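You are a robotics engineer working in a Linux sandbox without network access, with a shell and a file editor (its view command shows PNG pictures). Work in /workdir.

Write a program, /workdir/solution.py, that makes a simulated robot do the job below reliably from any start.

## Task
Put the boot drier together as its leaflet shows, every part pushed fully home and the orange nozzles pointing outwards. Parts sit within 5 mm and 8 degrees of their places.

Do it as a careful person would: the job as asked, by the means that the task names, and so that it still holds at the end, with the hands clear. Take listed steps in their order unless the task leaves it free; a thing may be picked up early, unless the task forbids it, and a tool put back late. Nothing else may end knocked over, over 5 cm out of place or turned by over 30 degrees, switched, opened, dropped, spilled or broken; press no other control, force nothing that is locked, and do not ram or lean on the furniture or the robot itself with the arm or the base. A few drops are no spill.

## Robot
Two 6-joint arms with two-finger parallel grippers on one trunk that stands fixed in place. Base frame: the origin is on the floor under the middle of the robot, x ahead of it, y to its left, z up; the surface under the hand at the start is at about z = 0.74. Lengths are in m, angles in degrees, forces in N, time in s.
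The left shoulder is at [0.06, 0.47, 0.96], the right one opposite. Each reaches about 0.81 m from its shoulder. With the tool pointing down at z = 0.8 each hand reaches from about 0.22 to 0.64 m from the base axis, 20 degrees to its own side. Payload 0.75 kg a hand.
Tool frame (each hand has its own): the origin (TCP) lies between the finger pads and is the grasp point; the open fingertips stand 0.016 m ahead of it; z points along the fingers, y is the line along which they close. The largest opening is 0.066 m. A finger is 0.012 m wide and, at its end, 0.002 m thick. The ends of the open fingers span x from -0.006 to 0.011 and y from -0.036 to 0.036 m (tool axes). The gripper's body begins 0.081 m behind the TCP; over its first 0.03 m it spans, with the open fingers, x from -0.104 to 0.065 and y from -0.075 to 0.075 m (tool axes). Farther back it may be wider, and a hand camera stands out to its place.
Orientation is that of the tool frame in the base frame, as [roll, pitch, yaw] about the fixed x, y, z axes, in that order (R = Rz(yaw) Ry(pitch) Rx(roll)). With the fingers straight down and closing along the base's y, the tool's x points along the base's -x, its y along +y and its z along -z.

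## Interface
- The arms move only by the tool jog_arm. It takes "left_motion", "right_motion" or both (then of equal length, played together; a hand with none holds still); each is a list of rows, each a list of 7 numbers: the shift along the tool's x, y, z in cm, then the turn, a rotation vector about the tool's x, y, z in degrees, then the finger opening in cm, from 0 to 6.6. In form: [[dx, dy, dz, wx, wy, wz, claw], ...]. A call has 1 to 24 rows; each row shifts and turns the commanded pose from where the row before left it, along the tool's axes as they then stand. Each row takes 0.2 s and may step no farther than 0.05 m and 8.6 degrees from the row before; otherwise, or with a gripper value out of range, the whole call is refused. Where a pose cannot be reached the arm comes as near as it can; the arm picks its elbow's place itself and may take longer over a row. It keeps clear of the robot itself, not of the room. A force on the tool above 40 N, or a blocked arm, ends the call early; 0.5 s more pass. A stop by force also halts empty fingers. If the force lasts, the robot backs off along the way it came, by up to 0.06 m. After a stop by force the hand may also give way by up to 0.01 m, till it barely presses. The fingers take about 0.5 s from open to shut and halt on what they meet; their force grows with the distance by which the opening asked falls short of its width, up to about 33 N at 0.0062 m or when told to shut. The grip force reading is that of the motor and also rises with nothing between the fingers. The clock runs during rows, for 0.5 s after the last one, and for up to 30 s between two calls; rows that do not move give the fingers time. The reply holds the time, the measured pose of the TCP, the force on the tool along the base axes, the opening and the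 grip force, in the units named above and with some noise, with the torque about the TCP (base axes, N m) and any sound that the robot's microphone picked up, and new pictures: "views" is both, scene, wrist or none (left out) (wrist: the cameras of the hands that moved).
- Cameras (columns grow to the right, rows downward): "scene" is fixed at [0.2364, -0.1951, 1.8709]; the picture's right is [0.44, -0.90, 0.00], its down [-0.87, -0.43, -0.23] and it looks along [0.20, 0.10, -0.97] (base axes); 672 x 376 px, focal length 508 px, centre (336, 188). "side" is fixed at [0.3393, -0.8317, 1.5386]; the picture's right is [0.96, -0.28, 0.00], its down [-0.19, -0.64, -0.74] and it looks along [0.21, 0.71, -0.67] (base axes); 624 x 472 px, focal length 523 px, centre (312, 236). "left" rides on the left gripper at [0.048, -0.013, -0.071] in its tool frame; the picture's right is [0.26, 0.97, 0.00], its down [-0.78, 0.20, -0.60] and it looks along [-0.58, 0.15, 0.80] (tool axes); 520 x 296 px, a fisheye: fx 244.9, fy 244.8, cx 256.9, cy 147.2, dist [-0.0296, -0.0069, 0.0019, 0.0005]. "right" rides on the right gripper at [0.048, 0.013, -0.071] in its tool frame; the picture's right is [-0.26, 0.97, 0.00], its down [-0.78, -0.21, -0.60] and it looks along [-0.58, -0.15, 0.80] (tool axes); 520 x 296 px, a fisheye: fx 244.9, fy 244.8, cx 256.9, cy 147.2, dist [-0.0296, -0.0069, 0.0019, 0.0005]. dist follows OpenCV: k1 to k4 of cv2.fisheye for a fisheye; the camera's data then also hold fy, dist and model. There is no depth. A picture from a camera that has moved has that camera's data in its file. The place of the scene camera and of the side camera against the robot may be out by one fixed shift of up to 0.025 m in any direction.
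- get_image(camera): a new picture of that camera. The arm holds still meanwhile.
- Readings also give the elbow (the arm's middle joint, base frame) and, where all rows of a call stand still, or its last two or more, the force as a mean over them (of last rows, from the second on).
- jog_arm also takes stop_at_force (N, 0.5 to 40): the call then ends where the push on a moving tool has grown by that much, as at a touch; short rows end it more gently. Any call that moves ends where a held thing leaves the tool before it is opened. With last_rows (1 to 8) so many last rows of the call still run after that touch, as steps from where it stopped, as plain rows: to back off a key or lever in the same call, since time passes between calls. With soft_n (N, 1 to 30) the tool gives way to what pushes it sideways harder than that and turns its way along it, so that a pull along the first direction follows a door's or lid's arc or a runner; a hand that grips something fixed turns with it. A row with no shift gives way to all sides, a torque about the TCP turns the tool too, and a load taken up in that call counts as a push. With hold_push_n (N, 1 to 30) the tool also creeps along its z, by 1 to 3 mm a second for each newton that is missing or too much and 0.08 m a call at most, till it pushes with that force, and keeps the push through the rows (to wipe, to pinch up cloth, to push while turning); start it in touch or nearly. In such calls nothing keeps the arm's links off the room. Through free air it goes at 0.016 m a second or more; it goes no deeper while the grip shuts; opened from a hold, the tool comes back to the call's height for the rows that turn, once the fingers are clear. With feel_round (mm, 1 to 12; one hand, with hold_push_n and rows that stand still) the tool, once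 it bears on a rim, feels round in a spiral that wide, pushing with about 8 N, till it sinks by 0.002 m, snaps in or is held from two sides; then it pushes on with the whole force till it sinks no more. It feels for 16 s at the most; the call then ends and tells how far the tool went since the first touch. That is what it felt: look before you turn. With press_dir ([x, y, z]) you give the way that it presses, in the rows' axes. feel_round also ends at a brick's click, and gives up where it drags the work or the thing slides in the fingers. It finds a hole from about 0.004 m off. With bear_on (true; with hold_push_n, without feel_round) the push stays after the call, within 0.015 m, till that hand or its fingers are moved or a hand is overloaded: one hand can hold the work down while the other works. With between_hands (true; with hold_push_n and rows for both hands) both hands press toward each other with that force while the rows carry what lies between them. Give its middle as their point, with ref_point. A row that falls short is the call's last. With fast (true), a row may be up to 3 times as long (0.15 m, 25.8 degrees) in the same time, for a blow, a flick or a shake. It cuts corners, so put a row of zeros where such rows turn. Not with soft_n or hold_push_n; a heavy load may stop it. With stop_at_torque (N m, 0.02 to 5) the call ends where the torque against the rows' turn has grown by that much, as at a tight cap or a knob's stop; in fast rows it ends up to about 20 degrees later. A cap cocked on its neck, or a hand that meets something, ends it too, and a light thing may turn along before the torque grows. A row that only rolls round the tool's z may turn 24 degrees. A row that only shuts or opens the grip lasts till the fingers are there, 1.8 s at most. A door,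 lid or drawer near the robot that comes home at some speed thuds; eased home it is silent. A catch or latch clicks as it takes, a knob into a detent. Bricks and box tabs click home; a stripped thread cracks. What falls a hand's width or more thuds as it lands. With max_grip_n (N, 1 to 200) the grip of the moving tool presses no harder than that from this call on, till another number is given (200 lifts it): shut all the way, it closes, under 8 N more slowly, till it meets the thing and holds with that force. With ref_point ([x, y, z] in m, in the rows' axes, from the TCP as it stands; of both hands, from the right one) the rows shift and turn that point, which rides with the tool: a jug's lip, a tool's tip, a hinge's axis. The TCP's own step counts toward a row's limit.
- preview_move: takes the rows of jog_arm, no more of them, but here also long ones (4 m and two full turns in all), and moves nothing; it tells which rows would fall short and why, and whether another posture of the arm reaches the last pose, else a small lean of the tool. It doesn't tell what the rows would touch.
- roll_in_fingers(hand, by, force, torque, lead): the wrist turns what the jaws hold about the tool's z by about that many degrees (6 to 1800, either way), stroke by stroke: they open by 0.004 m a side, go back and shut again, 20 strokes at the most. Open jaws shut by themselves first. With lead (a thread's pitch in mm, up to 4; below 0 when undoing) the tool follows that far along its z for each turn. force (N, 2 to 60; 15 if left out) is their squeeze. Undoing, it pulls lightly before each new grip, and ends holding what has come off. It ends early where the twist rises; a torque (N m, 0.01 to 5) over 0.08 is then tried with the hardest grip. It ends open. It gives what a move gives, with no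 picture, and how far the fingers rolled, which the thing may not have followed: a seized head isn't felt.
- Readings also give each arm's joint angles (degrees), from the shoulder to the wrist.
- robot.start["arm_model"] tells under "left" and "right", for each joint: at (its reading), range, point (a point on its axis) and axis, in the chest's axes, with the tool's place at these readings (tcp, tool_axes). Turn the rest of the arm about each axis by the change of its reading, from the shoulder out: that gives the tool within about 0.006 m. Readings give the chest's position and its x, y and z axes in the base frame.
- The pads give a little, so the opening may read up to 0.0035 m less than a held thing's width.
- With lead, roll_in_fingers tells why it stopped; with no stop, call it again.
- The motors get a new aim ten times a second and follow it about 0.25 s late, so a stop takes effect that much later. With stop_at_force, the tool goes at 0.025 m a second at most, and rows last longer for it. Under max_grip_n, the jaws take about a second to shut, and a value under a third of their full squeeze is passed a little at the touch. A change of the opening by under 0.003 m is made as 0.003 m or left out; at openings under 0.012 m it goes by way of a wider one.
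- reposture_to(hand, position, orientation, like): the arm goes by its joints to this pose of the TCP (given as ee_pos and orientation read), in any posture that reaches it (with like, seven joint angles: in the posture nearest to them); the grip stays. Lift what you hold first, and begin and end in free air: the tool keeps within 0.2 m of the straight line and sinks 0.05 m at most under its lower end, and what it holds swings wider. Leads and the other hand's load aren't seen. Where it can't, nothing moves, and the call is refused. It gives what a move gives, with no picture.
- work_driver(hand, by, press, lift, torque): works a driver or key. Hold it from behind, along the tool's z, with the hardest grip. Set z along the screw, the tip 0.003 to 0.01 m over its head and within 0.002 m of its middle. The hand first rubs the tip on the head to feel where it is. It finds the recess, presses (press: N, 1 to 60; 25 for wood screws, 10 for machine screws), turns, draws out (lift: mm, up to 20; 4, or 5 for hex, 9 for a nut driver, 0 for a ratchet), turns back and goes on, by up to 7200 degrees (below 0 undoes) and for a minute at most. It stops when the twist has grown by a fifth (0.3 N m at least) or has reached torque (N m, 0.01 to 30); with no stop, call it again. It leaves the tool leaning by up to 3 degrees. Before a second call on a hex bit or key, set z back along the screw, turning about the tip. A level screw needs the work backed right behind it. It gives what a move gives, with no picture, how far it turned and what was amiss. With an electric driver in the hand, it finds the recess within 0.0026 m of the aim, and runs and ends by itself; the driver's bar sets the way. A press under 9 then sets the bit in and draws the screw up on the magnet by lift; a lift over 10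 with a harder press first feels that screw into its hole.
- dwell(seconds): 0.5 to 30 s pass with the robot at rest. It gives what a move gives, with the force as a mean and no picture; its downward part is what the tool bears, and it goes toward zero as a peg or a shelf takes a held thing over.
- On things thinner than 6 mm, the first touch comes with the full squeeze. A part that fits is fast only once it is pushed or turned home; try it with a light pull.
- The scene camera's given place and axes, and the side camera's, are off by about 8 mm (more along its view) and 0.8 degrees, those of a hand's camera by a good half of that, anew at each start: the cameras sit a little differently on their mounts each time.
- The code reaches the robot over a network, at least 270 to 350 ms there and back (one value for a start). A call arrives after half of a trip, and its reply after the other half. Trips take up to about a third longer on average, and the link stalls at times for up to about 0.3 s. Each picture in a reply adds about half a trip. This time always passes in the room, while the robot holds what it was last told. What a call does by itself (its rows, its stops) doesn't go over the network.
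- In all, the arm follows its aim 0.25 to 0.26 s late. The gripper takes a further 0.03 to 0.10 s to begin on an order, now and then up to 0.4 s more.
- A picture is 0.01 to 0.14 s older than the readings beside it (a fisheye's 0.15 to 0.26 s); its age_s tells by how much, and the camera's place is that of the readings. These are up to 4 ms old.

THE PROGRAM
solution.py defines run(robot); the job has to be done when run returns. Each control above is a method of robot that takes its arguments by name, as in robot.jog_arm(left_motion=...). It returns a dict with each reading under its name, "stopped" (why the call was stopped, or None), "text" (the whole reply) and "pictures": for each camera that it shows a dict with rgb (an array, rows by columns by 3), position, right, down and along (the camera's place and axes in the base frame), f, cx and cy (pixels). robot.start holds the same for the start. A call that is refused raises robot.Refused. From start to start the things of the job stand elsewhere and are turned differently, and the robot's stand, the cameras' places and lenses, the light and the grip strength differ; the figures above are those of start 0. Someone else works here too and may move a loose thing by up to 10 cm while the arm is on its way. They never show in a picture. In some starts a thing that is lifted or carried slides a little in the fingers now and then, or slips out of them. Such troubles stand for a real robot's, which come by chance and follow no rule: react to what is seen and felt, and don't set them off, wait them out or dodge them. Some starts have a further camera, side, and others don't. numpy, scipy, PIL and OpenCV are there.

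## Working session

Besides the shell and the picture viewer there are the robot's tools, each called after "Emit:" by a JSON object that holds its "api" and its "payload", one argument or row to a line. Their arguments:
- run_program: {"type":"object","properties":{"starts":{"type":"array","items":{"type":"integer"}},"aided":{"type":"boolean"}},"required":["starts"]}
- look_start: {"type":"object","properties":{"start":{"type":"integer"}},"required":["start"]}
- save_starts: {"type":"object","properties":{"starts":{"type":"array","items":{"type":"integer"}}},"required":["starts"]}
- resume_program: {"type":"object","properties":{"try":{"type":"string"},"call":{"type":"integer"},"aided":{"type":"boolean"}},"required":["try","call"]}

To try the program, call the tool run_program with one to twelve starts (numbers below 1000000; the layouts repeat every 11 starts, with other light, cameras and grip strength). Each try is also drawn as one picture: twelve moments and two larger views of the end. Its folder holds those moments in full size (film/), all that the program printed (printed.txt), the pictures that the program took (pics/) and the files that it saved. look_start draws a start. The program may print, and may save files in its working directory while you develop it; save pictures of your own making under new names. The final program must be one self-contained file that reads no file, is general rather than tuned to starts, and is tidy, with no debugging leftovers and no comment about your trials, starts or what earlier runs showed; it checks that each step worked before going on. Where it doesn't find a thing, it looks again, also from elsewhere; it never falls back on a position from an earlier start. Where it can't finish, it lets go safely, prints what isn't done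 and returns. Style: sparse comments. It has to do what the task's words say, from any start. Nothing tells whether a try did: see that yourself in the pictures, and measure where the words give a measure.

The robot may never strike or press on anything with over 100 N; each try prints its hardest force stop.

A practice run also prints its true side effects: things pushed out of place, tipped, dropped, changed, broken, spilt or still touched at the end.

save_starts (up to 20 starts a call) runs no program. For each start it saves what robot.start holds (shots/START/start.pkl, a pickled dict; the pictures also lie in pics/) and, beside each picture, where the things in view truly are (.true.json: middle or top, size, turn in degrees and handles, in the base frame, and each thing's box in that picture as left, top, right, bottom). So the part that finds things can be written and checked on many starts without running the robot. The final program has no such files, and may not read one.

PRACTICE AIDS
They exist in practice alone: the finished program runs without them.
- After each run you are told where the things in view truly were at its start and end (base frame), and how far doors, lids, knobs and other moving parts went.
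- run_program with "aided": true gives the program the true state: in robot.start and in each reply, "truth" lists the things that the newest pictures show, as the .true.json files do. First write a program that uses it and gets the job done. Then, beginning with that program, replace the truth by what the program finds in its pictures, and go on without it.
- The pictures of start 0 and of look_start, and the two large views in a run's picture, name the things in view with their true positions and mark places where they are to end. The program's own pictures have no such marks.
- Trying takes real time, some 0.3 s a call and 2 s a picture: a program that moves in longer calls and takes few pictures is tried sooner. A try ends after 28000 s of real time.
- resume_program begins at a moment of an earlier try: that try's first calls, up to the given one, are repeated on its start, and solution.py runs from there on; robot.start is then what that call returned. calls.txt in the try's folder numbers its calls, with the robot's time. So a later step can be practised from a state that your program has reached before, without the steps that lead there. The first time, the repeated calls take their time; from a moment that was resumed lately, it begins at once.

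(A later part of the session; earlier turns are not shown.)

```bash
cd /workdir; cat lib/c_belief.py lib/e_arm.py
```

```text
from b_shapes import *

# ---------------------------------------------------------------- belief: one Kalman filter over all poses


class Frame:
    """An uncertain pose in the frame of its parent (None: the world)."""
    hidden_below = -1.0

    def __init__(self, parent, value, shape=None):
        self.parent, self.value, self.shape = parent, value, shape

    def local(self):
        return self.value

    def nudged(self, value, d):
        return value @ small(d)

    def rates(self):
        return np.eye(6)

    def line(self):
        return [self] + (self.parent.line() if self.parent else [])


class Joints(Frame):
    """The tool's pose by the joint readings, which are off by uncertain offsets."""

    def __init__(self, parent, chain):
        super().__init__(parent, np.zeros(6))
        self.chain, self.q = chain, np.zeros(6)

    def local(self):
        return self.chain.tool(self.q + self.value)

    def nudged(self, value, d):
        return value + d

    def rates(self):
        return self.chain.rates(self.q + self.value)


class Belief:
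    def __init__(self):
        self.frames, self.P = [], np.zeros((0, 0))

    def slot(self, frame):
        k = self.frames.index(frame)
        return slice(6 * k, 6 * k + 6)

    def add(self, frame, cov):
        self.frames.append(frame)
        self.P = np.pad(self.P, (0, 6))
        self.loosen(frame, cov)
        self.refresh()
        return frame

    def drop(self, frame):
        self.P = np.delete(np.delete(self.P, self.slot(frame), 0), self.slot(frame), 1)
        self.frames.remove(frame)

    def refresh(self):
        for f in sorted(self.frames, key=lambda f: len(f.line())):
            f.T = f.parent.T @ f.local() if f.parent else f.local()

    def loosen(self, frame, cov, keep=1.0):
        s = self.slot(frame)
        self.P[s] *= keep
        self.P[:, s] *= keep
        self.P[s, s] += cov

    def rates(self, a, b):
        """How b's pose in a's frame changes with the errors, along b's axes."""
        G, ours, theirs = np.zeros((6, len(self.P))), b.line(), a.line() if a else []
        for f in set(ours) ^ set(theirs):
            G[:, self.slot(f)] = adjoint(inv(b.T) @ f.T) @ f.rates() * (1 if f in ours else -1)
        return G

    def doubt(self, a, b):
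        G = self.rates(a, b)
        return G @ self.P @ G.T

    def values(self):
        return [f.value for f in self.frames]

    def correct(self, values, d):
        for f, value, step in zip(self.frames, values, d.reshape(-1, 6)):
            f.value = f.nudged(value, step)
        self.refresh()

    def hang(self, frame, parent):
        """From now on the frame moves with this parent."""
        A = np.eye(len(self.P))
        A[self.slot(frame)] = self.rates(parent, frame)
        self.P = A @ self.P @ A.T
        frame.parent, frame.value = parent, inv(parent.T) @ frame.T if parent else frame.T

    def assume(self, a, b, T, cov):
        """Takes in that b, as seen from a, stands where the world pose T now is."""
        G = self.rates(a, b)
        gain = np.linalg.solve(G @ self.P @ G.T + cov, G @ self.P).T
        self.P = self.P - gain @ G @ self.P
        self.P = (self.P + self.P.T) / 2
        self.correct(self.values(), gain @ gap(b.T, T))
from d_vision import *
from dev import trace, record  # dev

# ---------------------------------------------------------------- arms

OPEN = 0.066
DOWN = np.diag([-1.0, 1, -1, 1])
# Per joint, in degrees: how far the command stands from the reading by weight (sag), and by friction (play).
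SAG_AND_PLAY = np.array([(0, 0.2), (-0.9, 0.55), (-0.6, 0.4), (0, 0.13), (0, 0.13), (0, 0.3)])
FLEX = spread(1.2, 0.3)
# Balls (x, y, z, radius) round a finger and round the rest of the hand.
FINGER = np.array([(2, 1, 13, 4), (1.5, 3, 5, 6.5), (0.5, 6, -6, 9), (-1, 10, -20, 13), (8, 16, -38, 13), (-10, 16, -38, 13),
                   (14, 19, -55, 15), (-15, 19, -55, 15), (0, 21, -76, 22)]) / 1000
HAND = np.array([(0, y, -98, 23) for y in (-55, -28, 0, 28, 55)]
                + [(52, 0, -80, 22), (32, 0, -105, 18), (-82, 0, -105, 30), (-48, 0, -118, 22),
                   (0, 0, -130, 38), (0, 0, -165, 35), (0, 0, -200, 42)]) / 1000
HAND_SHAPE = block_shape((-22, 22, -72, 72, -118, -81), (-104, -58, -23, 23, -128, -83), (-60, 0, -16, 16, -135, -100),
                         (-32, 32, -36, 36, -235, -115))
LINK_SHAPE = block_shape((-32, 32, -38, 38, -35, 300))


def hand_balls(T, width):
    """Centres and radii of balls round the fingers and the hand, for several poses."""
    aside = np.multiply.outer(np.ones(len(T)) * width / 2, Y)
    C = [apply(T @ shift(side * aside), FINGER[:, :3] * [1, side, 1]) for side in (1, -1)]
    return np.concatenate([*C, apply(T, HAND[:, :3])], 1), np.r_[FINGER[:, 3], FINGER[:, 3], HAND[:, 3]]


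class Arm:
    """One arm: its readings, its command, and what is believed of its true pose."""

    def __init__(self, robot, side, belief):
        self.robot, self.side, self.belief = robot, side, belief
        self.chain = Chain(robot.start, side)
        self.root = belief.add(Frame(None, shift(self.chain.shoulder)), spread(3, 0.5))
        self.joints = belief.add(Joints(self.root, self.chain), np.diag([1.3, 1.3, 1.3, 2.6, 2.6, 2.6]) ** 2)
        self.hand = belief.add(Frame(self.joints, np.eye(4)), FLEX)
        self.mount = inv(self.reading(robot.start)) @ camera_pose(robot.start["pictures"][side])
        self.eye = belief.add(Frame(self.hand, self.mount), spread(4.5, 0.5))
        self.opening, self.width, self.held = OPEN, None, None
        self.sag, self.play = SAG_AND_PLAY.T.copy()
        self.unsure = np.array([np.diag([0.3, play / 2]) ** 2 for play in self.play])
        self.read(robot.start)
        self.aim = self.q + self.sag

    @property
    def q(self):
        return self.joints.q

    def reading(self, reply):
        R = Rotation.from_euler("xyz", reply[self.side + "_orientation"], degrees=True).as_matrix()
        return pose(R, reply[self.side + "_ee_pos"])

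    def stand(self, T):
        """Takes in a reading of the tool's pose."""
        q = self.chain.solve(shift(-self.chain.shoulder) @ T)[0]
        keep = np.exp(-np.linalg.norm((q - self.q) * [1, 1, 1, 0.5, 0.5, 0.3]) / 30)
        self.joints.q = q
        self.hand.value = small(gap(np.eye(4), self.hand.value) * keep)
        self.belief.loosen(self.hand, FLEX * (1 - keep ** 2), keep)
        self.belief.refresh()

    def read(self, reply):
        self.reply, self.force = reply, np.array(reply[self.side + "_contact_force"])
        width = reply[self.side + "_gripper_width"]
        if self.width is None or abs(width - self.width) > 0.0003:
            self.width, self.hand.shape = width, fingers_shape(width)
        self.stand(self.reading(reply))

    def tool(self, q):
        return self.root.T @ self.chain.tool(q + self.joints.value) @ self.hand.value

    def solve(self, T):
        """Readings that bring the tool to these true poses, and how much room they leave (below 0: none)."""
        q, left = self.chain.solve(inv(self.root.T) @ T @ inv(self.hand.value))
        bent = q[..., 4] - 14
        q = q - self.joints.value
        free = np.minimum(q - self.chain.limits[:, 0], self.chain.limits[:, 1] - q).min(-1) - 5
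        return q, np.minimum((left - 0.005) / 0.025, np.minimum(free, bent) / 15)

    def balls(self, q, width=None):
        """Centres and radii of balls round the fingers, the hand and the forearm."""
        _, fore, _, T = (self.root.T @ link for link in self.chain.links(np.atleast_2d(q) + self.joints.value))
        C, r = hand_balls(T @ self.hand.value, self.opening if width is None else width)
        return np.concatenate([C, apply(fore, np.outer([0, 0.06, 0.12, 0.18, 0.24], Z))], 1), np.r_[r, [0.045] * 5]

    def solids(self, q=None):
        upper, fore, _, T = (self.root.T @ link for link in self.chain.links((self.q if q is None else q) + self.joints.value))
        return [Solid(upper, LINK_SHAPE), Solid(fore, LINK_SHAPE), Solid(T, HAND_SHAPE), Solid(T, self.hand.shape)]

    def rows(self, aims):
        poses = self.chain.tool(np.array([self.aim, *aims]))
        steps = [gap(A, B) for A, B in zip(poses, poses[1:])]
        return [[*map(float, d[:3] * 100), *map(float, np.degrees(d[3:])), self.opening * 100] for d in steps]

    def jog(self, rows, **options):
        self.read(self.robot.jog_arm(**{self.side + "_motion": rows}, views="none", **options))
        return not self.reply["stopped"]

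    def rest(self, n=1):
        return [[0.0] * 6 + [self.opening * 100]] * n

    def drive(self, aims, **options):
        """Takes the command through these joint angles. False if the arm was stopped."""
        fine = [self.aim]
        for aim in aims:
            line = self.chain.tool(np.linspace(fine[-1], aim, 9))
            moves = np.array([gap(A, B) for A, B in zip(line, line[1:])]).reshape(8, 2, 3)
            n = (np.linalg.norm(moves, axis=2) / [0.035, 0.125]).max() * 8
            fine += list(np.linspace(fine[-1], aim, int(n) + 2)[1:])
        for k in range(1, len(fine), 23):
            rows = self.rows(fine[k:k + 23])
            self.aim = fine[k:k + 23][-1]
            moving = self.jog(rows + self.rest(), **options)
            record(self)  # dev
            if not moving:
                self.aim = self.q + self.sag
                return False
        return True

    def aims(self, path):
        """Commands for a path of readings, with the play taken up beforehand."""
        aims, slack = [], self.aim - self.q - self.sag
        for a, b in zip([self.q, *path], path):
            before, slack = slack, np.where(np.abs(b - a) > 0.015, self.play * np.sign(b - a), slack)
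            aims += [a + self.sag + slack] * bool(np.abs(slack - before).max() > 0.3) + [b + self.sag + slack]
        return aims

    def follow(self, path):
        """Goes through these readings in free air, and learns sag and play from where it ends."""
        began, aims = self.q, self.aims(path)
        if not self.drive(aims):
            return False
        way, load = np.sign(aims[-1] - path[-1] - self.sag), self.aim - self.q
        self.unsure[:, 0, 0] += (0.03 + min(0.012 * np.linalg.norm(self.q - began), 0.25)) ** 2
        for j in range(6):
            pushed = (load[j] - self.sag[j]) * way[j] > self.play[j]
            if abs(self.q[j] - began[j]) > 0.2 and abs(path[-1][j] - began[j]) > 0.015 or pushed:
                h = np.array([1, way[j]])
                gain = self.unsure[j] @ h / (h @ self.unsure[j] @ h + 0.06 ** 2)
                step = gain * np.clip(load[j] - self.sag[j] - self.play[j] * way[j], -1.2, 1.2)
                self.sag[j], self.play[j] = self.sag[j] + step[0], np.clip(self.play[j] + step[1], 0.03, 1.1)
                self.unsure[j] -= np.outer(gain, h @ self.unsure[j])
        trace("off", self.q - path[-1], "q", self.q, self.reply[self.side + "_joint angles"], level=1 + (np.abs(self.q - path[-1]).max() < 1))  # dev
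        return np.abs(self.q - path[-1]).max() < 4

    def slide(self, T):
        """Goes straight to a true pose."""
        return self.follow(self.solve(between(self.hand.T, T, 0.02))[0])

    def trim(self, T, point, tolerance):
        """A small step toward a pose, judged at a point, that spares the heavy joints a change of direction."""
        A = adjoint(shift(-point) @ self.hand.T) / tolerance[:, None]
        e, J = A @ gap(self.hand.T, T), A @ self.joints.rates()
        best = (np.inf, None)
        for mask in range(8):
            free = [j for j in range(6) if not mask >> j & 1]
            step = np.zeros(6)
            step[free] = np.linalg.solve(J[:, free].T @ J[:, free] + 0.5 * np.eye(len(free)), J[:, free].T @ e)
            crossing = np.abs(self.play * np.sign(step) - (self.aim - self.q - self.sag))[free]
            cost = np.sum((e - J @ step) ** 2) + np.sum(((0.03 + 0.15 * crossing) * np.linalg.norm(J[:, free], axis=0)) ** 2)
            best = min(best, (cost, mask, step))
        return self.follow([self.q + best[2]])

    def miss(self, T, point):
        """What is left to go to a pose, at a point and along the world's axes."""
        return adjoint(shift(-point) @ self.hand.T) @ gap(self.hand.T, T)

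    def settle(self, T, point, tolerance, tries=3):
        for _ in range(tries):
            miss = self.miss(T, point)
            if np.all(np.abs(miss) < tolerance):
                break
            far = np.linalg.norm(miss[:3]) > 0.012 or np.linalg.norm(miss[3:]) > 0.07
            if not (self.slide(T) if far else self.trim(T, point, tolerance)):
                return False
        return True

    def relax(self):
        """Takes the command back to where the arm stands."""
        return self.drive([self.q + self.sag])

    def anchor(self):
        """Sets the command anew, in free air, after something has shifted it."""
        aim = self.q + self.sag
        T = shift(self.chain.shoulder) @ self.chain.tool(aim)
        try:
            self.read(self.robot.reposture_to(
                hand=self.side, position=T[:3, 3].tolist(), like=np.insert(aim, 2, 0).tolist(),
                orientation=Rotation.from_matrix(T[:3, :3]).as_euler("xyz", degrees=True).tolist()))
            self.aim = aim
        except self.robot.Refused:
            pass

    def grip(self, opening):
        self.opening = opening
        return self.jog(self.rest(3))
```

```bash
cd /workdir; cat lib/h_job.py lib/dev.py
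```

```text
from g_plan import *
from dev import checkpoint, report  # dev

# ---------------------------------------------------------------- the job

WORKPLACE = shift((0.298, -0.015, TABLE)) @ turn(Z, -91)
SURVEY = [(0.56, 0.04), (0.55, 0.33), (0.55, -0.25), (0.47, -0.15), (0.55, 0.22), (0.52, -0.42), (0.55, 0.45), (0.63, -0.22),
          (0.36, -0.25), (0.36, 0.25), (0.33, 0.0), (0.45, -0.56), (0.45, 0.56)]
FILTER_FOOT = 20.0


class Trouble(Exception):
    pass


class Step:
    """One line of the leaflet: a kind of part, its place on the base (mm), and the step that it stands on."""

    def __init__(self, kind, place, below=None, yaw=0):
        self.kind, self.place, self.below, self.part = kind, shift(np.array(place) / 1000) @ turn(Z, yaw), below, None
        self.depth = (BASE_TOP - FILTER_FOOT if kind is FILTER else SPIGOT) / 1000


def leaflet():
    steps = [Step(FILTER, (0, 0, FILTER_FOOT))]
    for pipe, height, y, head in ((LONG_PIPE, LONG, 40, NOZZLE), (SHORT_PIPE, SHORT, -40, PADDLE)):
        pipes = [Step(pipe, (x, y, BASE_TOP)) for x in (70, -70)]
        steps += pipes + [Step(head, (0, 0, height - SPIGOT), below, yaw) for below, yaw in zip(pipes[::-1], (180, 0))]
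    return steps


class Job:
    def __init__(self, robot):
        self.world, self.steps = World(robot), leaflet()
        self.belief, self.arms = self.world.belief, self.world.arms
        self.eyes, self.calibrated = [], set()

    @property
    def base(self):
        return (self.world.of(BASE) + [None])[0]

    # ------------------------------------------------------------ moving

    def go(self, arm, q, alone=True):
        for other in self.arms.values():
            if alone and other is not arm and Room(self.world, arm).near_other(q):
                self.park(other)
        path = Room(self.world, arm).route(q)
        if path is None:
            raise Trouble("no free way")
        if not arm.follow(path):
            raise Trouble(f"the {arm.side} arm was stopped: {arm.reply['stopped']}")

    def park(self, arm):
        q = arm.solve(shift((0.3, np.sign(arm.chain.shoulder[1]) * 0.47, 1.08)) @ DOWN)[0]
        if np.abs(q - arm.q).max() > 5:
            self.go(arm, q, alone=False)

    def slide(self, arm, T):
        if not arm.slide(T):
            raise Trouble(f"the {arm.side} arm was stopped: {arm.reply['stopped']}")

    # ------------------------------------------------------------ looking

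    def look(self, arm, search=False):
        world = self.world
        if arm.held:
            self.belief.loosen(arm.held, world.slack(arm.held, 0.4, 0.7))
        view = world.shoot(arm.side)
        self.eyes.append(arm.eye.T[:3, 3])
        if arm not in self.calibrated and not arm.held and world.calibrate(arm, view):
            self.calibrated.add(arm)
        seen = world.track(view)
        for part in list(world.parts):
            if part in world.parts and part.misses >= 2 + part.seated and part is not arm.held:
                world.forget(part)
        if search:
            world.detect(view, world.missing())
            world.map_cloth(view)
        return seen

    def inspect(self, point, reach, tilts, arms=None, search=True):
        """Looks at a point from a fresh direction, with the nearer free hand that can."""
        for arm in arms or sorted(self.arms.values(), key=lambda a: np.linalg.norm(a.chain.shoulder - point)):
            for q in viewpoints(self.world, arm, point, reach, tilts, self.eyes[-8:]) if not arm.held else ():
                if Room(self.world, arm, alone=True).route(q) is not None:
                    arm.opening = OPEN
                    self.go(arm, q)
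                    return self.look(arm, search)
        return []

    def survey(self, kinds, first=()):
        """Looks about until all parts of these kinds are found and each is seen again."""
        world, spots = self.world, [*first, *SURVEY, *SURVEY]
        for _ in range(len(spots) + 8):
            doubtful = [p for p in world.parts if p.sightings < 1 and p.kind in kinds]
            if spots and any(kind in kinds for kind in world.missing()):
                self.inspect(np.r_[spots.pop(0)[:2], TABLE + 0.045], 0.34, (20, 32, 44))
            elif doubtful:
                part = doubtful[0]
                if part not in self.inspect(apply(part.T, part.shape.middle), 0.28, (15, 30, 45)) and part in world.parts:
                    part.misses += 1
                    if part.misses >= 2:
                        world.forget(part)
            else:
                break

    def begin(self):
        for side, arm in self.arms.items():
            if self.world.calibrate(arm, View(self.world.robot.start["pictures"][side], arm.eye)):
                self.calibrated.add(arm)
            arm.anchor()
        for arm in sorted(self.arms.values(), key=lambda a: -abs(a.hand.T[1, 3])):
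            self.park(arm)
        for arm in self.arms.values():
            self.inspect(np.r_[SURVEY[0], TABLE + 0.045], 0.34, (32, 44), [arm])
        self.survey(KINDS, SURVEY[1:3])
        report(self)  # dev

    # ------------------------------------------------------------ taking

    def take(self, arm, part, k):
        """Closes a hand on a part by grasp number k. False if the part was not where it was thought to be."""
        kind, planned = part.kind, part.T
        grasp = lambda back=0.0: part.T @ kind.grasps[k] @ shift(-Z * back)
        arm.opening = OPEN
        self.go(arm, arm.solve(grasp(BACK + 0.03))[0] if Room(self.world, arm).allows(grasp(BACK + 0.03)) else arm.solve(grasp(BACK))[0])
        for back in (BACK * 0.6, 0.0):
            self.belief.loosen(part, self.world.slack(part, 0.5, 0.5))
            if part not in self.look(arm):
                part.sightings = 0
                return False
            moved = gap(planned, part.T)
            if np.linalg.norm(moved[:3]) > 0.02 or np.linalg.norm(moved[3:]) > 0.15:
                return False
            if arm.opening != kind.openings[k]:
                arm.grip(kind.openings[k])
            self.slide(arm, grasp(back))
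            arm.settle(grasp(back), grasp(back)[:3, 3], np.array([1.5, 1.5, 1.5, 25, 25, 25]) / 1000, 2)
        trace("grasp miss", arm.miss(grasp(), grasp()[:3, 3]) * 1000)  # dev
        arm.grip(0.0)
        trace("gripped", kind.name, arm.width, kind.widths[k], arm.reply[arm.side + "_grasp_force"])  # dev
        if not -0.005 < arm.width - kind.widths[k] < 0.003:
            arm.grip(kind.openings[k])
            self.slide(arm, arm.hand.T @ shift(-Z * BACK))
            part.sightings = 0
            raise Trouble(f"missed the {kind.name}")
        return True

    def hold(self, arm, part, k):
        """From now on the part rides with the hand, flat between its pads."""
        self.belief.loosen(part, self.world.slack(part, 2, 4) + spread(0.3, 1))
        self.belief.hang(part, arm.hand)
        arm.held, part.hidden_below, A = part, -1.0, adjoint(part.kind.grasps[k])
        self.belief.assume(arm.hand, part, arm.hand.T @ inv(part.kind.grasps[k]), A @ spread((20, 0.7, 20), (1, 30, 1)) @ A.T)

    def release(self, arm, opening, parent=None):
        part = arm.held
        arm.relax()
        if part:
            self.belief.hang(part, parent)
            arm.held = None
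            self.belief.loosen(part, self.world.slack(part, 1.5, 2))
        arm.grip(opening)
        self.slide(arm, arm.hand.T @ shift(-Z * BACK))

    # ------------------------------------------------------------ the base

    def fetch_base(self):
        """Draws the base over the table, a stretch at a time, to where both hands reach all its spigots."""
        for _ in range(8):
            base = self.base
            left = gap(WORKPLACE, base.T)
            trace("base left", left)  # dev
            if abs(left[0]) < 0.016 and abs(left[1]) < 0.01 and abs(left[5]) < 0.1:
                return
            goal = WORKPLACE.copy()
            if left[1] > 0.025:
                goal[1, 3] = base.T[1, 3] - np.clip(base.T[1, 3] - goal[1, 3], -0.005, 0.005)
            arm, k, way = haulage(self.world, base, [base.T, *between(base.T, goal, 0.055)][:4])
            trace("haul", arm.side, BASE.grasps[k][:3, 3], BASE.grasps[k][:3, 2], len(way))  # dev
            if self.take(arm, base, k):
                self.haul(arm, base, [*way, way[-1]])
                self.release(arm, BASE.openings[k])
                self.belief.loosen(base, self.world.slack(base, 2, 2))
                self.look(arm)
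            self.survey([BASE])
            report(self)  # dev

    def haul(self, arm, base, way):
        hold, lead = inv(base.T) @ arm.hand.T, np.zeros(3)
        for T in way:
            if np.linalg.norm(gap(base.T, T)[:2]) < 0.005:
                continue
            before = arm.hand.T @ inv(hold)
            moving = arm.drive(arm.solve(between(arm.tool(arm.aim - arm.sag), shift(lead) @ T @ hold, 0.02))[0] + arm.sag)
            after = arm.hand.T @ inv(hold)
            lead = np.clip(lead + (T - after)[:3, 3] * [1, 1, 0], -0.025, 0.025)
            base.value = base.value @ small(gap(before, after) * [1, 1, 0, 0, 0, 1])
            self.belief.loosen(base, self.world.slack(base, 4, 4 if moving else 10))
            seen = base in self.look(arm)
            crept = gap(hold, inv(base.T) @ arm.hand.T)
            trace("hauled", gap(base.T, T) * 1000, "crept", crept * 1000, arm.force, arm.width)  # dev
            if not (moving and seen) or np.linalg.norm(crept[:3]) > 0.006:
                break

    # ------------------------------------------------------------ fitting

    def seat(self, step):
        """The support of a step, and the pose in which its part ends."""
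        if step.below is None:
            return self.base, self.base.T @ step.place
        pipe = step.below.part
        return pipe, pipe.T @ turn(Z, 180 * (pipe.T[:3, 0] @ self.base.T[:3, 0] < 0)) @ step.place

    def fit(self, step):
        world, kind = self.world, step.kind
        flips = turn(Z, np.array([0, 180][:1 + kind.twofold]))
        loose = [p for p in world.of(kind) if not p.seated]
        cost, arm, k, flip, part = min(((*transfer(world, p, self.seat(step)[1] @ flips), p) for p in loose), key=lambda r: r[0])
        trace("FIT", kind.name, round(cost, 1), arm and arm.side, part.T[:3, 3], arm and kind.grasps[k][:3, 2], arm and kind.openings[k])  # dev
        if arm is None:
            raise Trouble(f"no way to bring the {kind.name}")
        if not self.take(arm, part, k):
            self.survey([kind], [part.T[:2, 3]])
            return
        self.hold(arm, part, k)
        self.slide(arm, shift(Z * RISE) @ arm.hand.T)
        self.look(arm)
        goal = lambda up: shift(Z * up) @ self.seat(step)[1] @ flips[flip]
        self.go(arm, arm.solve(goal(step.depth + 0.03) @ inv(part.value))[0])
        tolerance = np.array([0.7, 0.7, 2, 14, 14, 14]) / 1000
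        self.look(arm)
        for _ in range(4):
            T = goal(step.depth + 0.006)
            arm.settle(T @ inv(part.value), T[:3, 3], tolerance)
            self.look(arm)
            T = goal(step.depth + 0.006)
            miss = arm.miss(T @ inv(part.value), T[:3, 3])
            trace("hover", miss * 1000, np.sqrt(np.diag(self.belief.doubt(self.seat(step)[0], part))) * 1000)  # dev
            if np.all(np.abs(miss) < 1.3 * tolerance):
                break
        report(self)  # dev
        checkpoint(self)  # dev
        for up in np.arange(step.depth + 0.002, -0.02, -0.003):
            arm.drive([arm.solve(goal(up) @ inv(part.value))[0] + arm.sag + arm.play * np.sign(arm.solve(goal(up) @ inv(part.value))[0] - arm.q)])
            trace(round(up * 1000), (gap(goal(0), part.T) * 1000).round(1), arm.force, arm.width, arm.reply["stopped"], [l for l in arm.reply["text"].split("\n") if "sound" in l.lower()])
            if arm.force[2] > 30 or arm.reply["stopped"]:
                break
        self.look(arm)
        report(self)  # dev
        self.release(arm, kind.openings[k], self.seat(step)[0])
        part.seated, step.part = True, part
        self.look(arm)
        trace("seated", gap(goal(0), part.T) * 1000)  # dev


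def run(robot):
    job = Job(robot)
    job.begin()
    checkpoint(job)  # dev
    job.fetch_base()
    checkpoint(job)  # dev
    for step in job.steps[:3]:
        job.fit(step)
"""Development aids; stripped from the final program."""
import os, pickle, time, numpy as np, cv2, sys
np.set_printoptions(suppress=True, linewidth=220, precision=3, legacy='1.25')
LEVEL = 1
STATE = dict(n=0, calls=0, t0=time.time(), draw=True, truth={}, pic=None, cam=None, log=[], record=False)
NAMES = {'base':'boot drier base','filter':'charcoal filter','nozzle':'boot nozzle','paddle':'glove paddle','long pipe':'long pipe','short pipe':'short pipe'}
OFF = {'boot drier base': (0, 0.004, 0.0372), 'boot nozzle': (-0.014, 0, 0.0387)}
def trace(*a, level=1):
    if level <= LEVEL:
        if STATE.get('file'):
            with open('trace.txt', 'a') as f: print(f"[{STATE['calls']}]", *a, file=f)
        else: print(f"[{STATE['calls']}]", *a, flush=True)
def guarded(f, robot):
    STATE['file'] = True
    try: f(Spy(robot))
    except Exception:
        import traceback; t = traceback.format_exc(); trace(t[-1500:]); print('EXC', t.strip().split('\n')[-1])
    pickle.dump(STATE['log'], open('loads.pkl', 'wb'))
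class Spy:
    def __init__(s, robot): s._r = robot; s.start = robot.start; s.Refused = robot.Refused; s.note(robot.start)
    def note(s, r):
        if r.get('truth'): STATE['truth'] = r['truth']
    def __getattr__(s, name):
        f = getattr(s._r, name)
        def call(**k):
            STATE['calls'] += 1
            r = f(**k); s.note(r)
            odd = [l for l in r.get('text', '').split('\n') if not l.startswith(('left', 'right', 'chest', 'time_s', 'stop'))]
            if name != 'get_image' and (odd or r.get('stopped')): trace('   >>', name, r.get('stopped'), odd)
            if STATE['record']: STATE['log'].append((name, k, r))
            return r
        return call
def record(arm):
    STATE['log'].append((STATE['calls'], arm.side, arm.aim.copy(), arm.q.copy(), arm.force, np.array(arm.reply[arm.side + '_ft_torque']), arm.reply['stopped']))
def true_pose(t):
    from a_geometry import shift, turn, Y, Z
    T = shift(np.array(t['centre'])) @ turn(Z, t['yaw'])
    o = OFF.get(t['name'], (0, 0, t['size'][2] / 2)); return T @ shift(np.array([o[0], o[1], -o[2]]))
def report(job):
    from a_geometry import heading, lean
    out = []
    for p in job.world.parts:
        s = f"{p.kind.name[:3]}{p.sightings}({p.T[0,3]:.3f},{p.T[1,3]:.3f},{p.T[2,3]:.3f},{heading(p.T[:,0]):.0f},{lean(p.T):.0f})"
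        ts = [t for t in STATE['truth'] if t['name'] == NAMES[p.kind.name] and 'size' in t]
        if ts:
            t = min(ts, key=lambda t: np.linalg.norm(true_pose(t)[:3, 3] - p.T[:3, 3])); T = true_pose(t); e = (p.T[:3, 3] - T[:3, 3]) * 1000
            if np.linalg.norm(e) < 45: s += f"e[{e[0]:.0f} {e[1]:.0f} {e[2]:.0f} y{(heading(p.T[:,0]) - t['yaw'] + 90) % 180 - 90:.0f} t{t['tilt']}]"
        out.append(s)
    trace('PARTS', ' '.join(out), f"{time.time() - STATE['t0']:.0f}s cpu {time.process_time():.0f}s")
def _ids():
    import f_world as w
    return {**{k.name: k for k in w.KINDS}, **{k.name + ' shape': k.shape for k in w.KINDS}}
def checkpoint(job):
    ids = {id(v): k for k, v in _ids().items()}; ids[id(job.world.robot)] = 'robot'
    class P(pickle.Pickler):
        def persistent_id(s, o): return ids.get(id(o))
    os.makedirs('ck', exist_ok=True)
    with open(f"ck/{STATE['calls']}.pkl", 'wb') as f: P(f).dump((job, STATE['n'], STATE['calls']))
    trace('checkpoint', level=2)
def restore(path, robot):
    ids = _ids(); ids['robot'] = robot
    class U(pickle.Unpickler):
        def persistent_load(s, k): return ids[k]
    job, STATE['n'], STATE['calls'] = U(open(path, 'rb')).load()
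    return job
def snap(world, a, picture=None):
    from d_vision import outline, edges_near
    if picture is not None:
        STATE['n'] += 1; STATE['pic'] = picture; STATE['cam'] = a
        trace('pic', STATE['n'], a, level=2); return
    if not STATE['draw']: return
    view = a; s = 2
    im = cv2.resize(np.asarray(STATE['pic']['rgb'])[:, :, ::-1], None, fx=s, fy=s, interpolation=cv2.INTER_CUBIC)
    sc = world.screens(view)
    for b in world.parts:
        i, U, n, w = outline(view, b, sc)
        if not len(i): continue
        at, pw = edges_near(view, U, n, b.shape.tones[i], 3)
        for u, o in zip(U, (pw * np.exp(-0.5 * at ** 2)).max(1) > 0.4):
            cv2.circle(im, tuple(np.round(((u + 0.5) * s - 0.5) * 16).astype(int)), 12, (0, 255, 0) if o else (0, 0, 255), -1, cv2.LINE_AA, 4)
    cv2.putText(im, f"{STATE['calls']} {STATE['cam']}", (5, 28), 0, 1, (0, 255, 255), 2)
    os.makedirs('dbg', exist_ok=True); cv2.imwrite(f"dbg/{STATE['calls']:03d}.jpg", im)
```

```bash
cd /workdir; cat lib/d_vision.py
```

```text
from c_belief import *

# ---------------------------------------------------------------- pictures

MIX = np.array([[-1 / 3] * 3, [1 / 3] * 3, [1, -0.3, -0.7], [-1, 0.6, 0.4], [-0.6, 1, -0.4]], np.float32)
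TABLE = 0.74
MODEL_ERROR = spread(0.2, 0.2)


def camera_pose(picture):
    axes = np.array([picture["right"], picture["down"], picture["along"]]).T
    return pose(Rotation.from_matrix(axes).as_matrix(), picture["position"])


class View:
    def __init__(self, picture, eye):
        self.eye, self.maps = eye, {}
        self.rgb = cv2.GaussianBlur(np.asarray(picture["rgb"], np.float32), (0, 0), 0.6)
        self.size = np.array(self.rgb.shape[1::-1])
        self.f = np.array([picture["f"], picture.get("fy", picture["f"])])
        self.c = np.array([picture["cx"], picture["cy"]]) - 0.5
        self.dist = picture["dist"] if picture.get("model") == "fisheye" else None

    def bend(self, t):
        return t * (1 + sum(k * t ** (2 * i + 2) for i, k in enumerate(self.dist)))

    def project(self, points):
        P = (points - self.eye.T[:3, 3]) @ self.eye.T[:3, :3]
        if self.dist is None:
            return P[..., :2] / np.maximum(P[..., 2:], 1e-3) * self.f + self.c
        r = np.maximum(np.hypot(P[..., :1], P[..., 1:2]), 1e-9)
        return P[..., :2] / r * self.bend(np.minimum(np.arctan2(r, P[..., 2:]), 1.5)) * self.f + self.c

    def rays(self, U):
        p = (U - self.c) / self.f
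        if self.dist is None:
            return unit(np.c_[p, np.ones(len(p))]) @ self.eye.T[:3, :3].T
        r = np.maximum(np.linalg.norm(p, axis=1), 1e-9)
        t = r.copy()
        for _ in range(6):
            t += r - self.bend(t)
        return np.c_[p / r[:, None] * np.sin(t)[:, None], np.cos(t)] @ self.eye.T[:3, :3].T

    def inside(self, U):
        ok = np.all((U > 4) & (U < self.size - 5), axis=-1)
        return ok if self.dist is None else ok & (np.linalg.norm((U - self.c) / self.f, axis=-1) < 1.0)

    def slopes(self, T, P):
        """Pixels of a body's points, and how they change along the body's axes."""
        U = self.project(apply(T, P + np.eye(4, 3, -1)[:, None] * 1e-5))
        return U[0], np.moveaxis(U[1:] - U[0], 0, -1) / 1e-5

    def colours(self, U):
        U = U.astype(np.float32)
        return cv2.remap(self.rgb, U[..., 0], U[..., 1], cv2.INTER_CUBIC, borderMode=cv2.BORDER_REPLICATE)

    def lookup(self, image, U, *layer):
        p = np.clip(U + 0.5, 0, self.size - 1).astype(int)
        return image[(*layer, p[..., 1], p[..., 0])]

    def response(self, tone):
        """For 16 directions: how well an edge of this tone near each pixel agrees with that direction."""
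        if tone not in self.maps:
            F = cv2.GaussianBlur(self.rgb, (0, 0), 0.7) @ MIX[tone]
            level = cv2.blur(self.rgb.mean(2), (5, 5)) + 30
            gx, gy = (-cv2.Sobel(F, cv2.CV_32F, i, 1 - i) / 8 / level for i in (1, 0))
            g = np.hypot(gx, gy) + 1e-6
            power, gx, gy = g * g / (g * g + 0.035 ** 2), gx / g, gy / g
            M = np.zeros((16, *g.shape), np.float32)
            for k, a in enumerate(np.arange(16) * np.pi / 8):
                agree = np.clip((gx * float(np.cos(a)) + gy * float(np.sin(a)) - 0.8) * 6, 0, 1)
                M[k, 1:-1, 1:-1] = cv2.GaussianBlur(agree * power, (0, 0), 1.0)[1:-1, 1:-1]
            self.maps[tone] = M
        return self.maps[tone]

    def likeness(self, tone):
        """How well each pixel's colour suits a tone; the tone None stands for any strong colour."""
        if "tones" not in self.maps:
            ramp = lambda v, a, b: np.clip((v - a) / (b - a), 0, 1)
            U = self.project(np.stack(np.meshgrid(np.arange(0.25, 0.7, 0.01), np.arange(-0.6, 0.6, 0.01), TABLE), -1))
            table = np.r_[self.lookup(self.rgb, U[self.inside(U)]).mean(1), 130.0]
            level = self.rgb.mean(2) / np.median(table[table > 0.6 * np.percentile(table, 70)])
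            grey = np.median(np.vstack([self.rgb[(level > 0.15) & (level < 0.55)], [[50.0] * 3]]), 0) + 5
            C = self.rgb * (grey.mean() / grey)
            r, g, b = C = np.moveaxis(C / (C.sum(2, keepdims=True) + 20), -1, 0)
            plain, yellow = ramp(np.ptp(C, axis=0), 0.16, 0.10), (g - b) * (0.6 - 0.3 * ramp(self.rgb[..., 0], 225, 245))
            self.maps["tones"] = [ramp(level, 0.7, 0.52) * plain, ramp(level, 1.15, 1.35) * plain,
                                  ramp(r - g, 0.06, 0.11) * ramp(r - b, 0.13, 0.2) * ramp(r - g - yellow, -0.01, 0.02),
                                  ramp(np.minimum(g, b + 0.02) - r, 0.09, 0.14), ramp(g - np.maximum(r, b), 0.04, 0.08), 1 - plain]
        return self.maps["tones"][-1 if tone is None else tone]


def sector(n):
    return np.round(heading(n) / 22.5).astype(int) % 16


def rim(view, body):
    """The edge points of a body that face the camera: indices, pixels, outward normals and weights."""
    S = body.shape
    look = unit(apply(inv(body.T), view.eye.T[:3, 3]) - S.P)
    f1, f2 = (look * S.N1).sum(1), (look * S.N2).sum(1)
    i = np.flatnonzero(np.where(S.flat, f1 > 0.3, f1 * f2 < 0) & (S.P[:, 2] > body.hidden_below))
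    U, J = view.slopes(body.T, S.P[i])
    t = np.einsum("nij,nj->ni", J, S.D[i])
    n = unit(t)[:, ::-1] * [1, -1]
    n *= np.sign(np.einsum("nij,nj,ni->n", J, S.out[i], n))[:, None]
    return i, U, n, np.minimum(np.linalg.norm(t, axis=1) * S.length[i] / 3, 1.5)


def outline(view, body, others=()):
    """Those of them that should show in the picture."""
    found = rim(view, body)
    i, U, n, w = (a[view.inside(found[1])] for a in found)
    S, eye = body.shape, view.eye.T[:3, 3]
    rays = view.rays(np.vstack([U - 0.5 * n, U + n, U + 3 * n]))
    far, who, tone = (a.reshape(3, -1) for a in cast(eye, rays, [body] + [b for b in others if b is not body]))
    dist = np.linalg.norm(apply(body.T, S.P[i]) - eye, axis=1)
    seen = (who[0] == 0) & (far[0] > dist - 0.004) & (far[1] > dist - 0.006) & ((far[2] > dist - 0.006) | (who[2] == 0))
    keep = seen & (S.flat[i] | np.all((who[1:] != 0) & (tone[1:] != S.tones[i]), axis=0))
    return i[keep], U[keep], n[keep], w[keep]


def silhouette(view, body, border):
    """A stamp that averages inside a body's picture, less a border round it, and its corner from the body's middle."""
    S = body.shape
    U = np.clip(view.project(apply(body.T, S.V)) - view.project(apply(body.T, S.middle)), -250, 250)
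    corner = np.floor(U.min(0)).astype(int) - border
    inner = np.zeros((np.ceil(U.max(0)).astype(int) - corner + border + 1)[::-1], np.float32)
    for V in np.split((U - corner) * 16, np.cumsum([len(c) for c in S.corners])[:-1]):
        cv2.fillConvexPoly(inner, cv2.convexHull(V.astype(np.int32)), 1.0, shift=4)
    outer = cv2.dilate(inner, np.ones((2 * border + 1,) * 2)) - inner
    return inner / inner.sum() - 0.7 * outer / outer.sum(), corner


def edges_near(view, U, n, tones, reach):
    """Up to three edges of the right tone along each normal: offsets and strengths."""
    s = np.arange(-reach - 1.5, reach + 2, 1.0)
    line, side = U[:, None] + s[None, :, None] * n[:, None], n[:, None, ::-1] * [1, -1]
    C = (view.colours(line - side) + view.colours(line) + view.colours(line + side)) / 3
    F, level = np.einsum("nsc,nc->ns", C, MIX[tones]), C.mean(2)
    g = F[:, :-1] - F[:, 1:]
    a, b, c = g[:, :-2], g[:, 1:-1], g[:, 2:]
    contrast = np.where((b > a) & (b >= c) & (b > 0), b / ((level[:, 1:-2] + level[:, 2:-1]) / 2 + 30), 0)
    at = s[1:-2] + 0.5 + np.clip(0.5 * (a - c) / np.minimum(a - 2 * b + c, -1e-6), -0.5, 0.5)
    best = np.argsort(-contrast, axis=1)[:, :3]
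    contrast = np.take_along_axis(contrast, best, 1)
    return np.take_along_axis(at, best, 1), contrast ** 3 / (contrast ** 3 + 0.04 ** 3)


class Fit:
    """Moves the belief until the bodies' outlines lie on the picture's edges; ends with keep()."""

    def __init__(self, belief, view, bodies, others):
        self.belief, self.view, self.bodies, self.others = belief, view, bodies, others
        G = np.vstack([belief.rates(view.eye, b) for b in bodies])
        root = np.linalg.cholesky(G @ belief.P @ G.T + np.eye(len(G)) * 1e-12)
        self.gain = np.linalg.solve(root, G @ belief.P).T
        self.root = dict(zip(bodies, np.split(root, len(bodies))))
        self.start, self.z = belief.values(), np.zeros(len(G))
        self.terms, self.hits, self.shown = {}, dict.fromkeys(bodies, 0.0), dict.fromkeys(bodies, 0.0)

    def go(self, z):
        self.z = z
        self.belief.correct(self.start, self.gain @ z)

    def solve(self, terms):
        H, g = np.eye(len(self.z)), self.z.copy()
        for body, (Hb, gb) in terms.items():
            H, g = H + self.root[body].T @ Hb @ self.root[body], g + self.root[body].T @ gb
        self.go(self.z - np.linalg.solve(H, g))
        return H

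    def refine(self, widths):
        for width in widths:
            found, self.terms = {}, {}
            for body in self.bodies:
                i, U, n, w = outline(self.view, body, self.others)
                self.hits[body], self.shown[body] = 0.0, w.sum()
                if len(i):
                    at, power = edges_near(self.view, U, n, body.shape.tones[i], int(np.ceil(2.5 * width + 1)))
                    found[body] = body.shape.P[i], n, w, (U * n).sum(1)[:, None] + at, power
            for _ in range(3):
                for body, (P, n, w, at, power) in found.items():
                    U, J = self.view.slopes(body.T, P)
                    r = (U * n).sum(1)[:, None] - at
                    like = power * np.exp(-0.5 * (r / width) ** 2)
                    share = like / (like.sum(1, keepdims=True) + 0.15) * w[:, None] / (2 * width) ** 2
                    g = np.einsum("ni,nij->nj", n, J)
                    J = np.c_[g, np.cross(P, g)]
                    self.terms[body] = J.T @ (J * share.sum(1)[:, None]), J.T @ (share * r).sum(1)
                    self.hits[body] = w @ (power * np.exp(-0.5 * r ** 2)).max(1)
                last = self.z
                self.solve(self.terms)
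        self.go(last)
        self.evidence = sum(self.hits.values()) - 0.35 * sum(self.shown.values()) - 0.5 * self.z @ self.z
        return self

    def search(self, tries=3, span=3.0):
        """Slides the outlines along the three most uncertain ways and refines the best places."""
        found = []
        for body in self.bodies:
            i, U, n, w = outline(self.view, body, self.others)
            P = body.shape.P[i]
            J = self.view.slopes(body.T, P)[1]
            found.append((U, np.concatenate([J, np.cross(P[:, None], J)], -1) @ self.root[body], n, w, body.shape.tones[i]))
        U, A, N, W, tones = map(np.concatenate, zip(*found))
        if W.sum() < 5:
            return self.refine([1.0])
        pick = np.searchsorted(np.cumsum(W), (np.arange(160) + 0.5) / 160 * W.sum())
        _, size, ways = np.linalg.svd(A[pick].reshape(320, -1) / np.sqrt(160), full_matrices=False)
        size, ways = size[:3], ways[:3]
        step = max(1.5, (np.prod(2 * span * size + 1.5) / 40000) ** (1 / 3))
        grid = np.stack(np.meshgrid(*[np.arange(-int(span * s / step), int(span * s / step) + 1) * step / s for s in size]), -1)
        grid = grid[(grid * grid).sum(-1) <= span ** 2]
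        score = -0.64 * (grid * grid).sum(1)
        for k in pick:
            score += self.view.lookup(self.view.response(tones[k])[sector(N[k])], U[k] + grid @ (A[k] @ ways.T).T)
        results = []
        for attempt in range(2 * tries):
            if attempt % 2 == 0:
                z = grid[np.argmax(score)]
                score[np.linalg.norm((grid - z) * size, axis=1) < 4] = -np.inf
            self.go(z @ ways)
            self.refine((6.0, 4.0, 2.5, 1.5, 0.8) if attempt % 2 else (2.0, 1.3, 0.8))
            results.append((self.evidence, self.z, self.terms, dict(self.hits), dict(self.shown)))
            if sum(self.hits.values()) > 0.72 * sum(self.shown.values()) or (attempt % 2 and not np.isfinite(score.max())):
                break
        self.evidence, z, self.terms, self.hits, self.shown = max(results, key=lambda r: r[0])
        self.go(z)
        return self

    def quality(self, body):
        return self.hits[body] / (self.shown[body] + 2)

    def keep(self, bodies=()):
        """Takes in what was measured of these bodies, and forgets the rest."""
        terms = {}
        for body in bodies:
            H, g = self.terms[body]
            damp = np.linalg.inv(np.eye(6) + H @ MODEL_ERROR)
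            terms[body] = damp @ H, damp @ g
        H = self.solve(terms)
        P = self.belief.P - self.gain @ (np.eye(len(H)) - np.linalg.inv(H)) @ self.gain.T
        self.belief.P = (P + P.T) / 2
```

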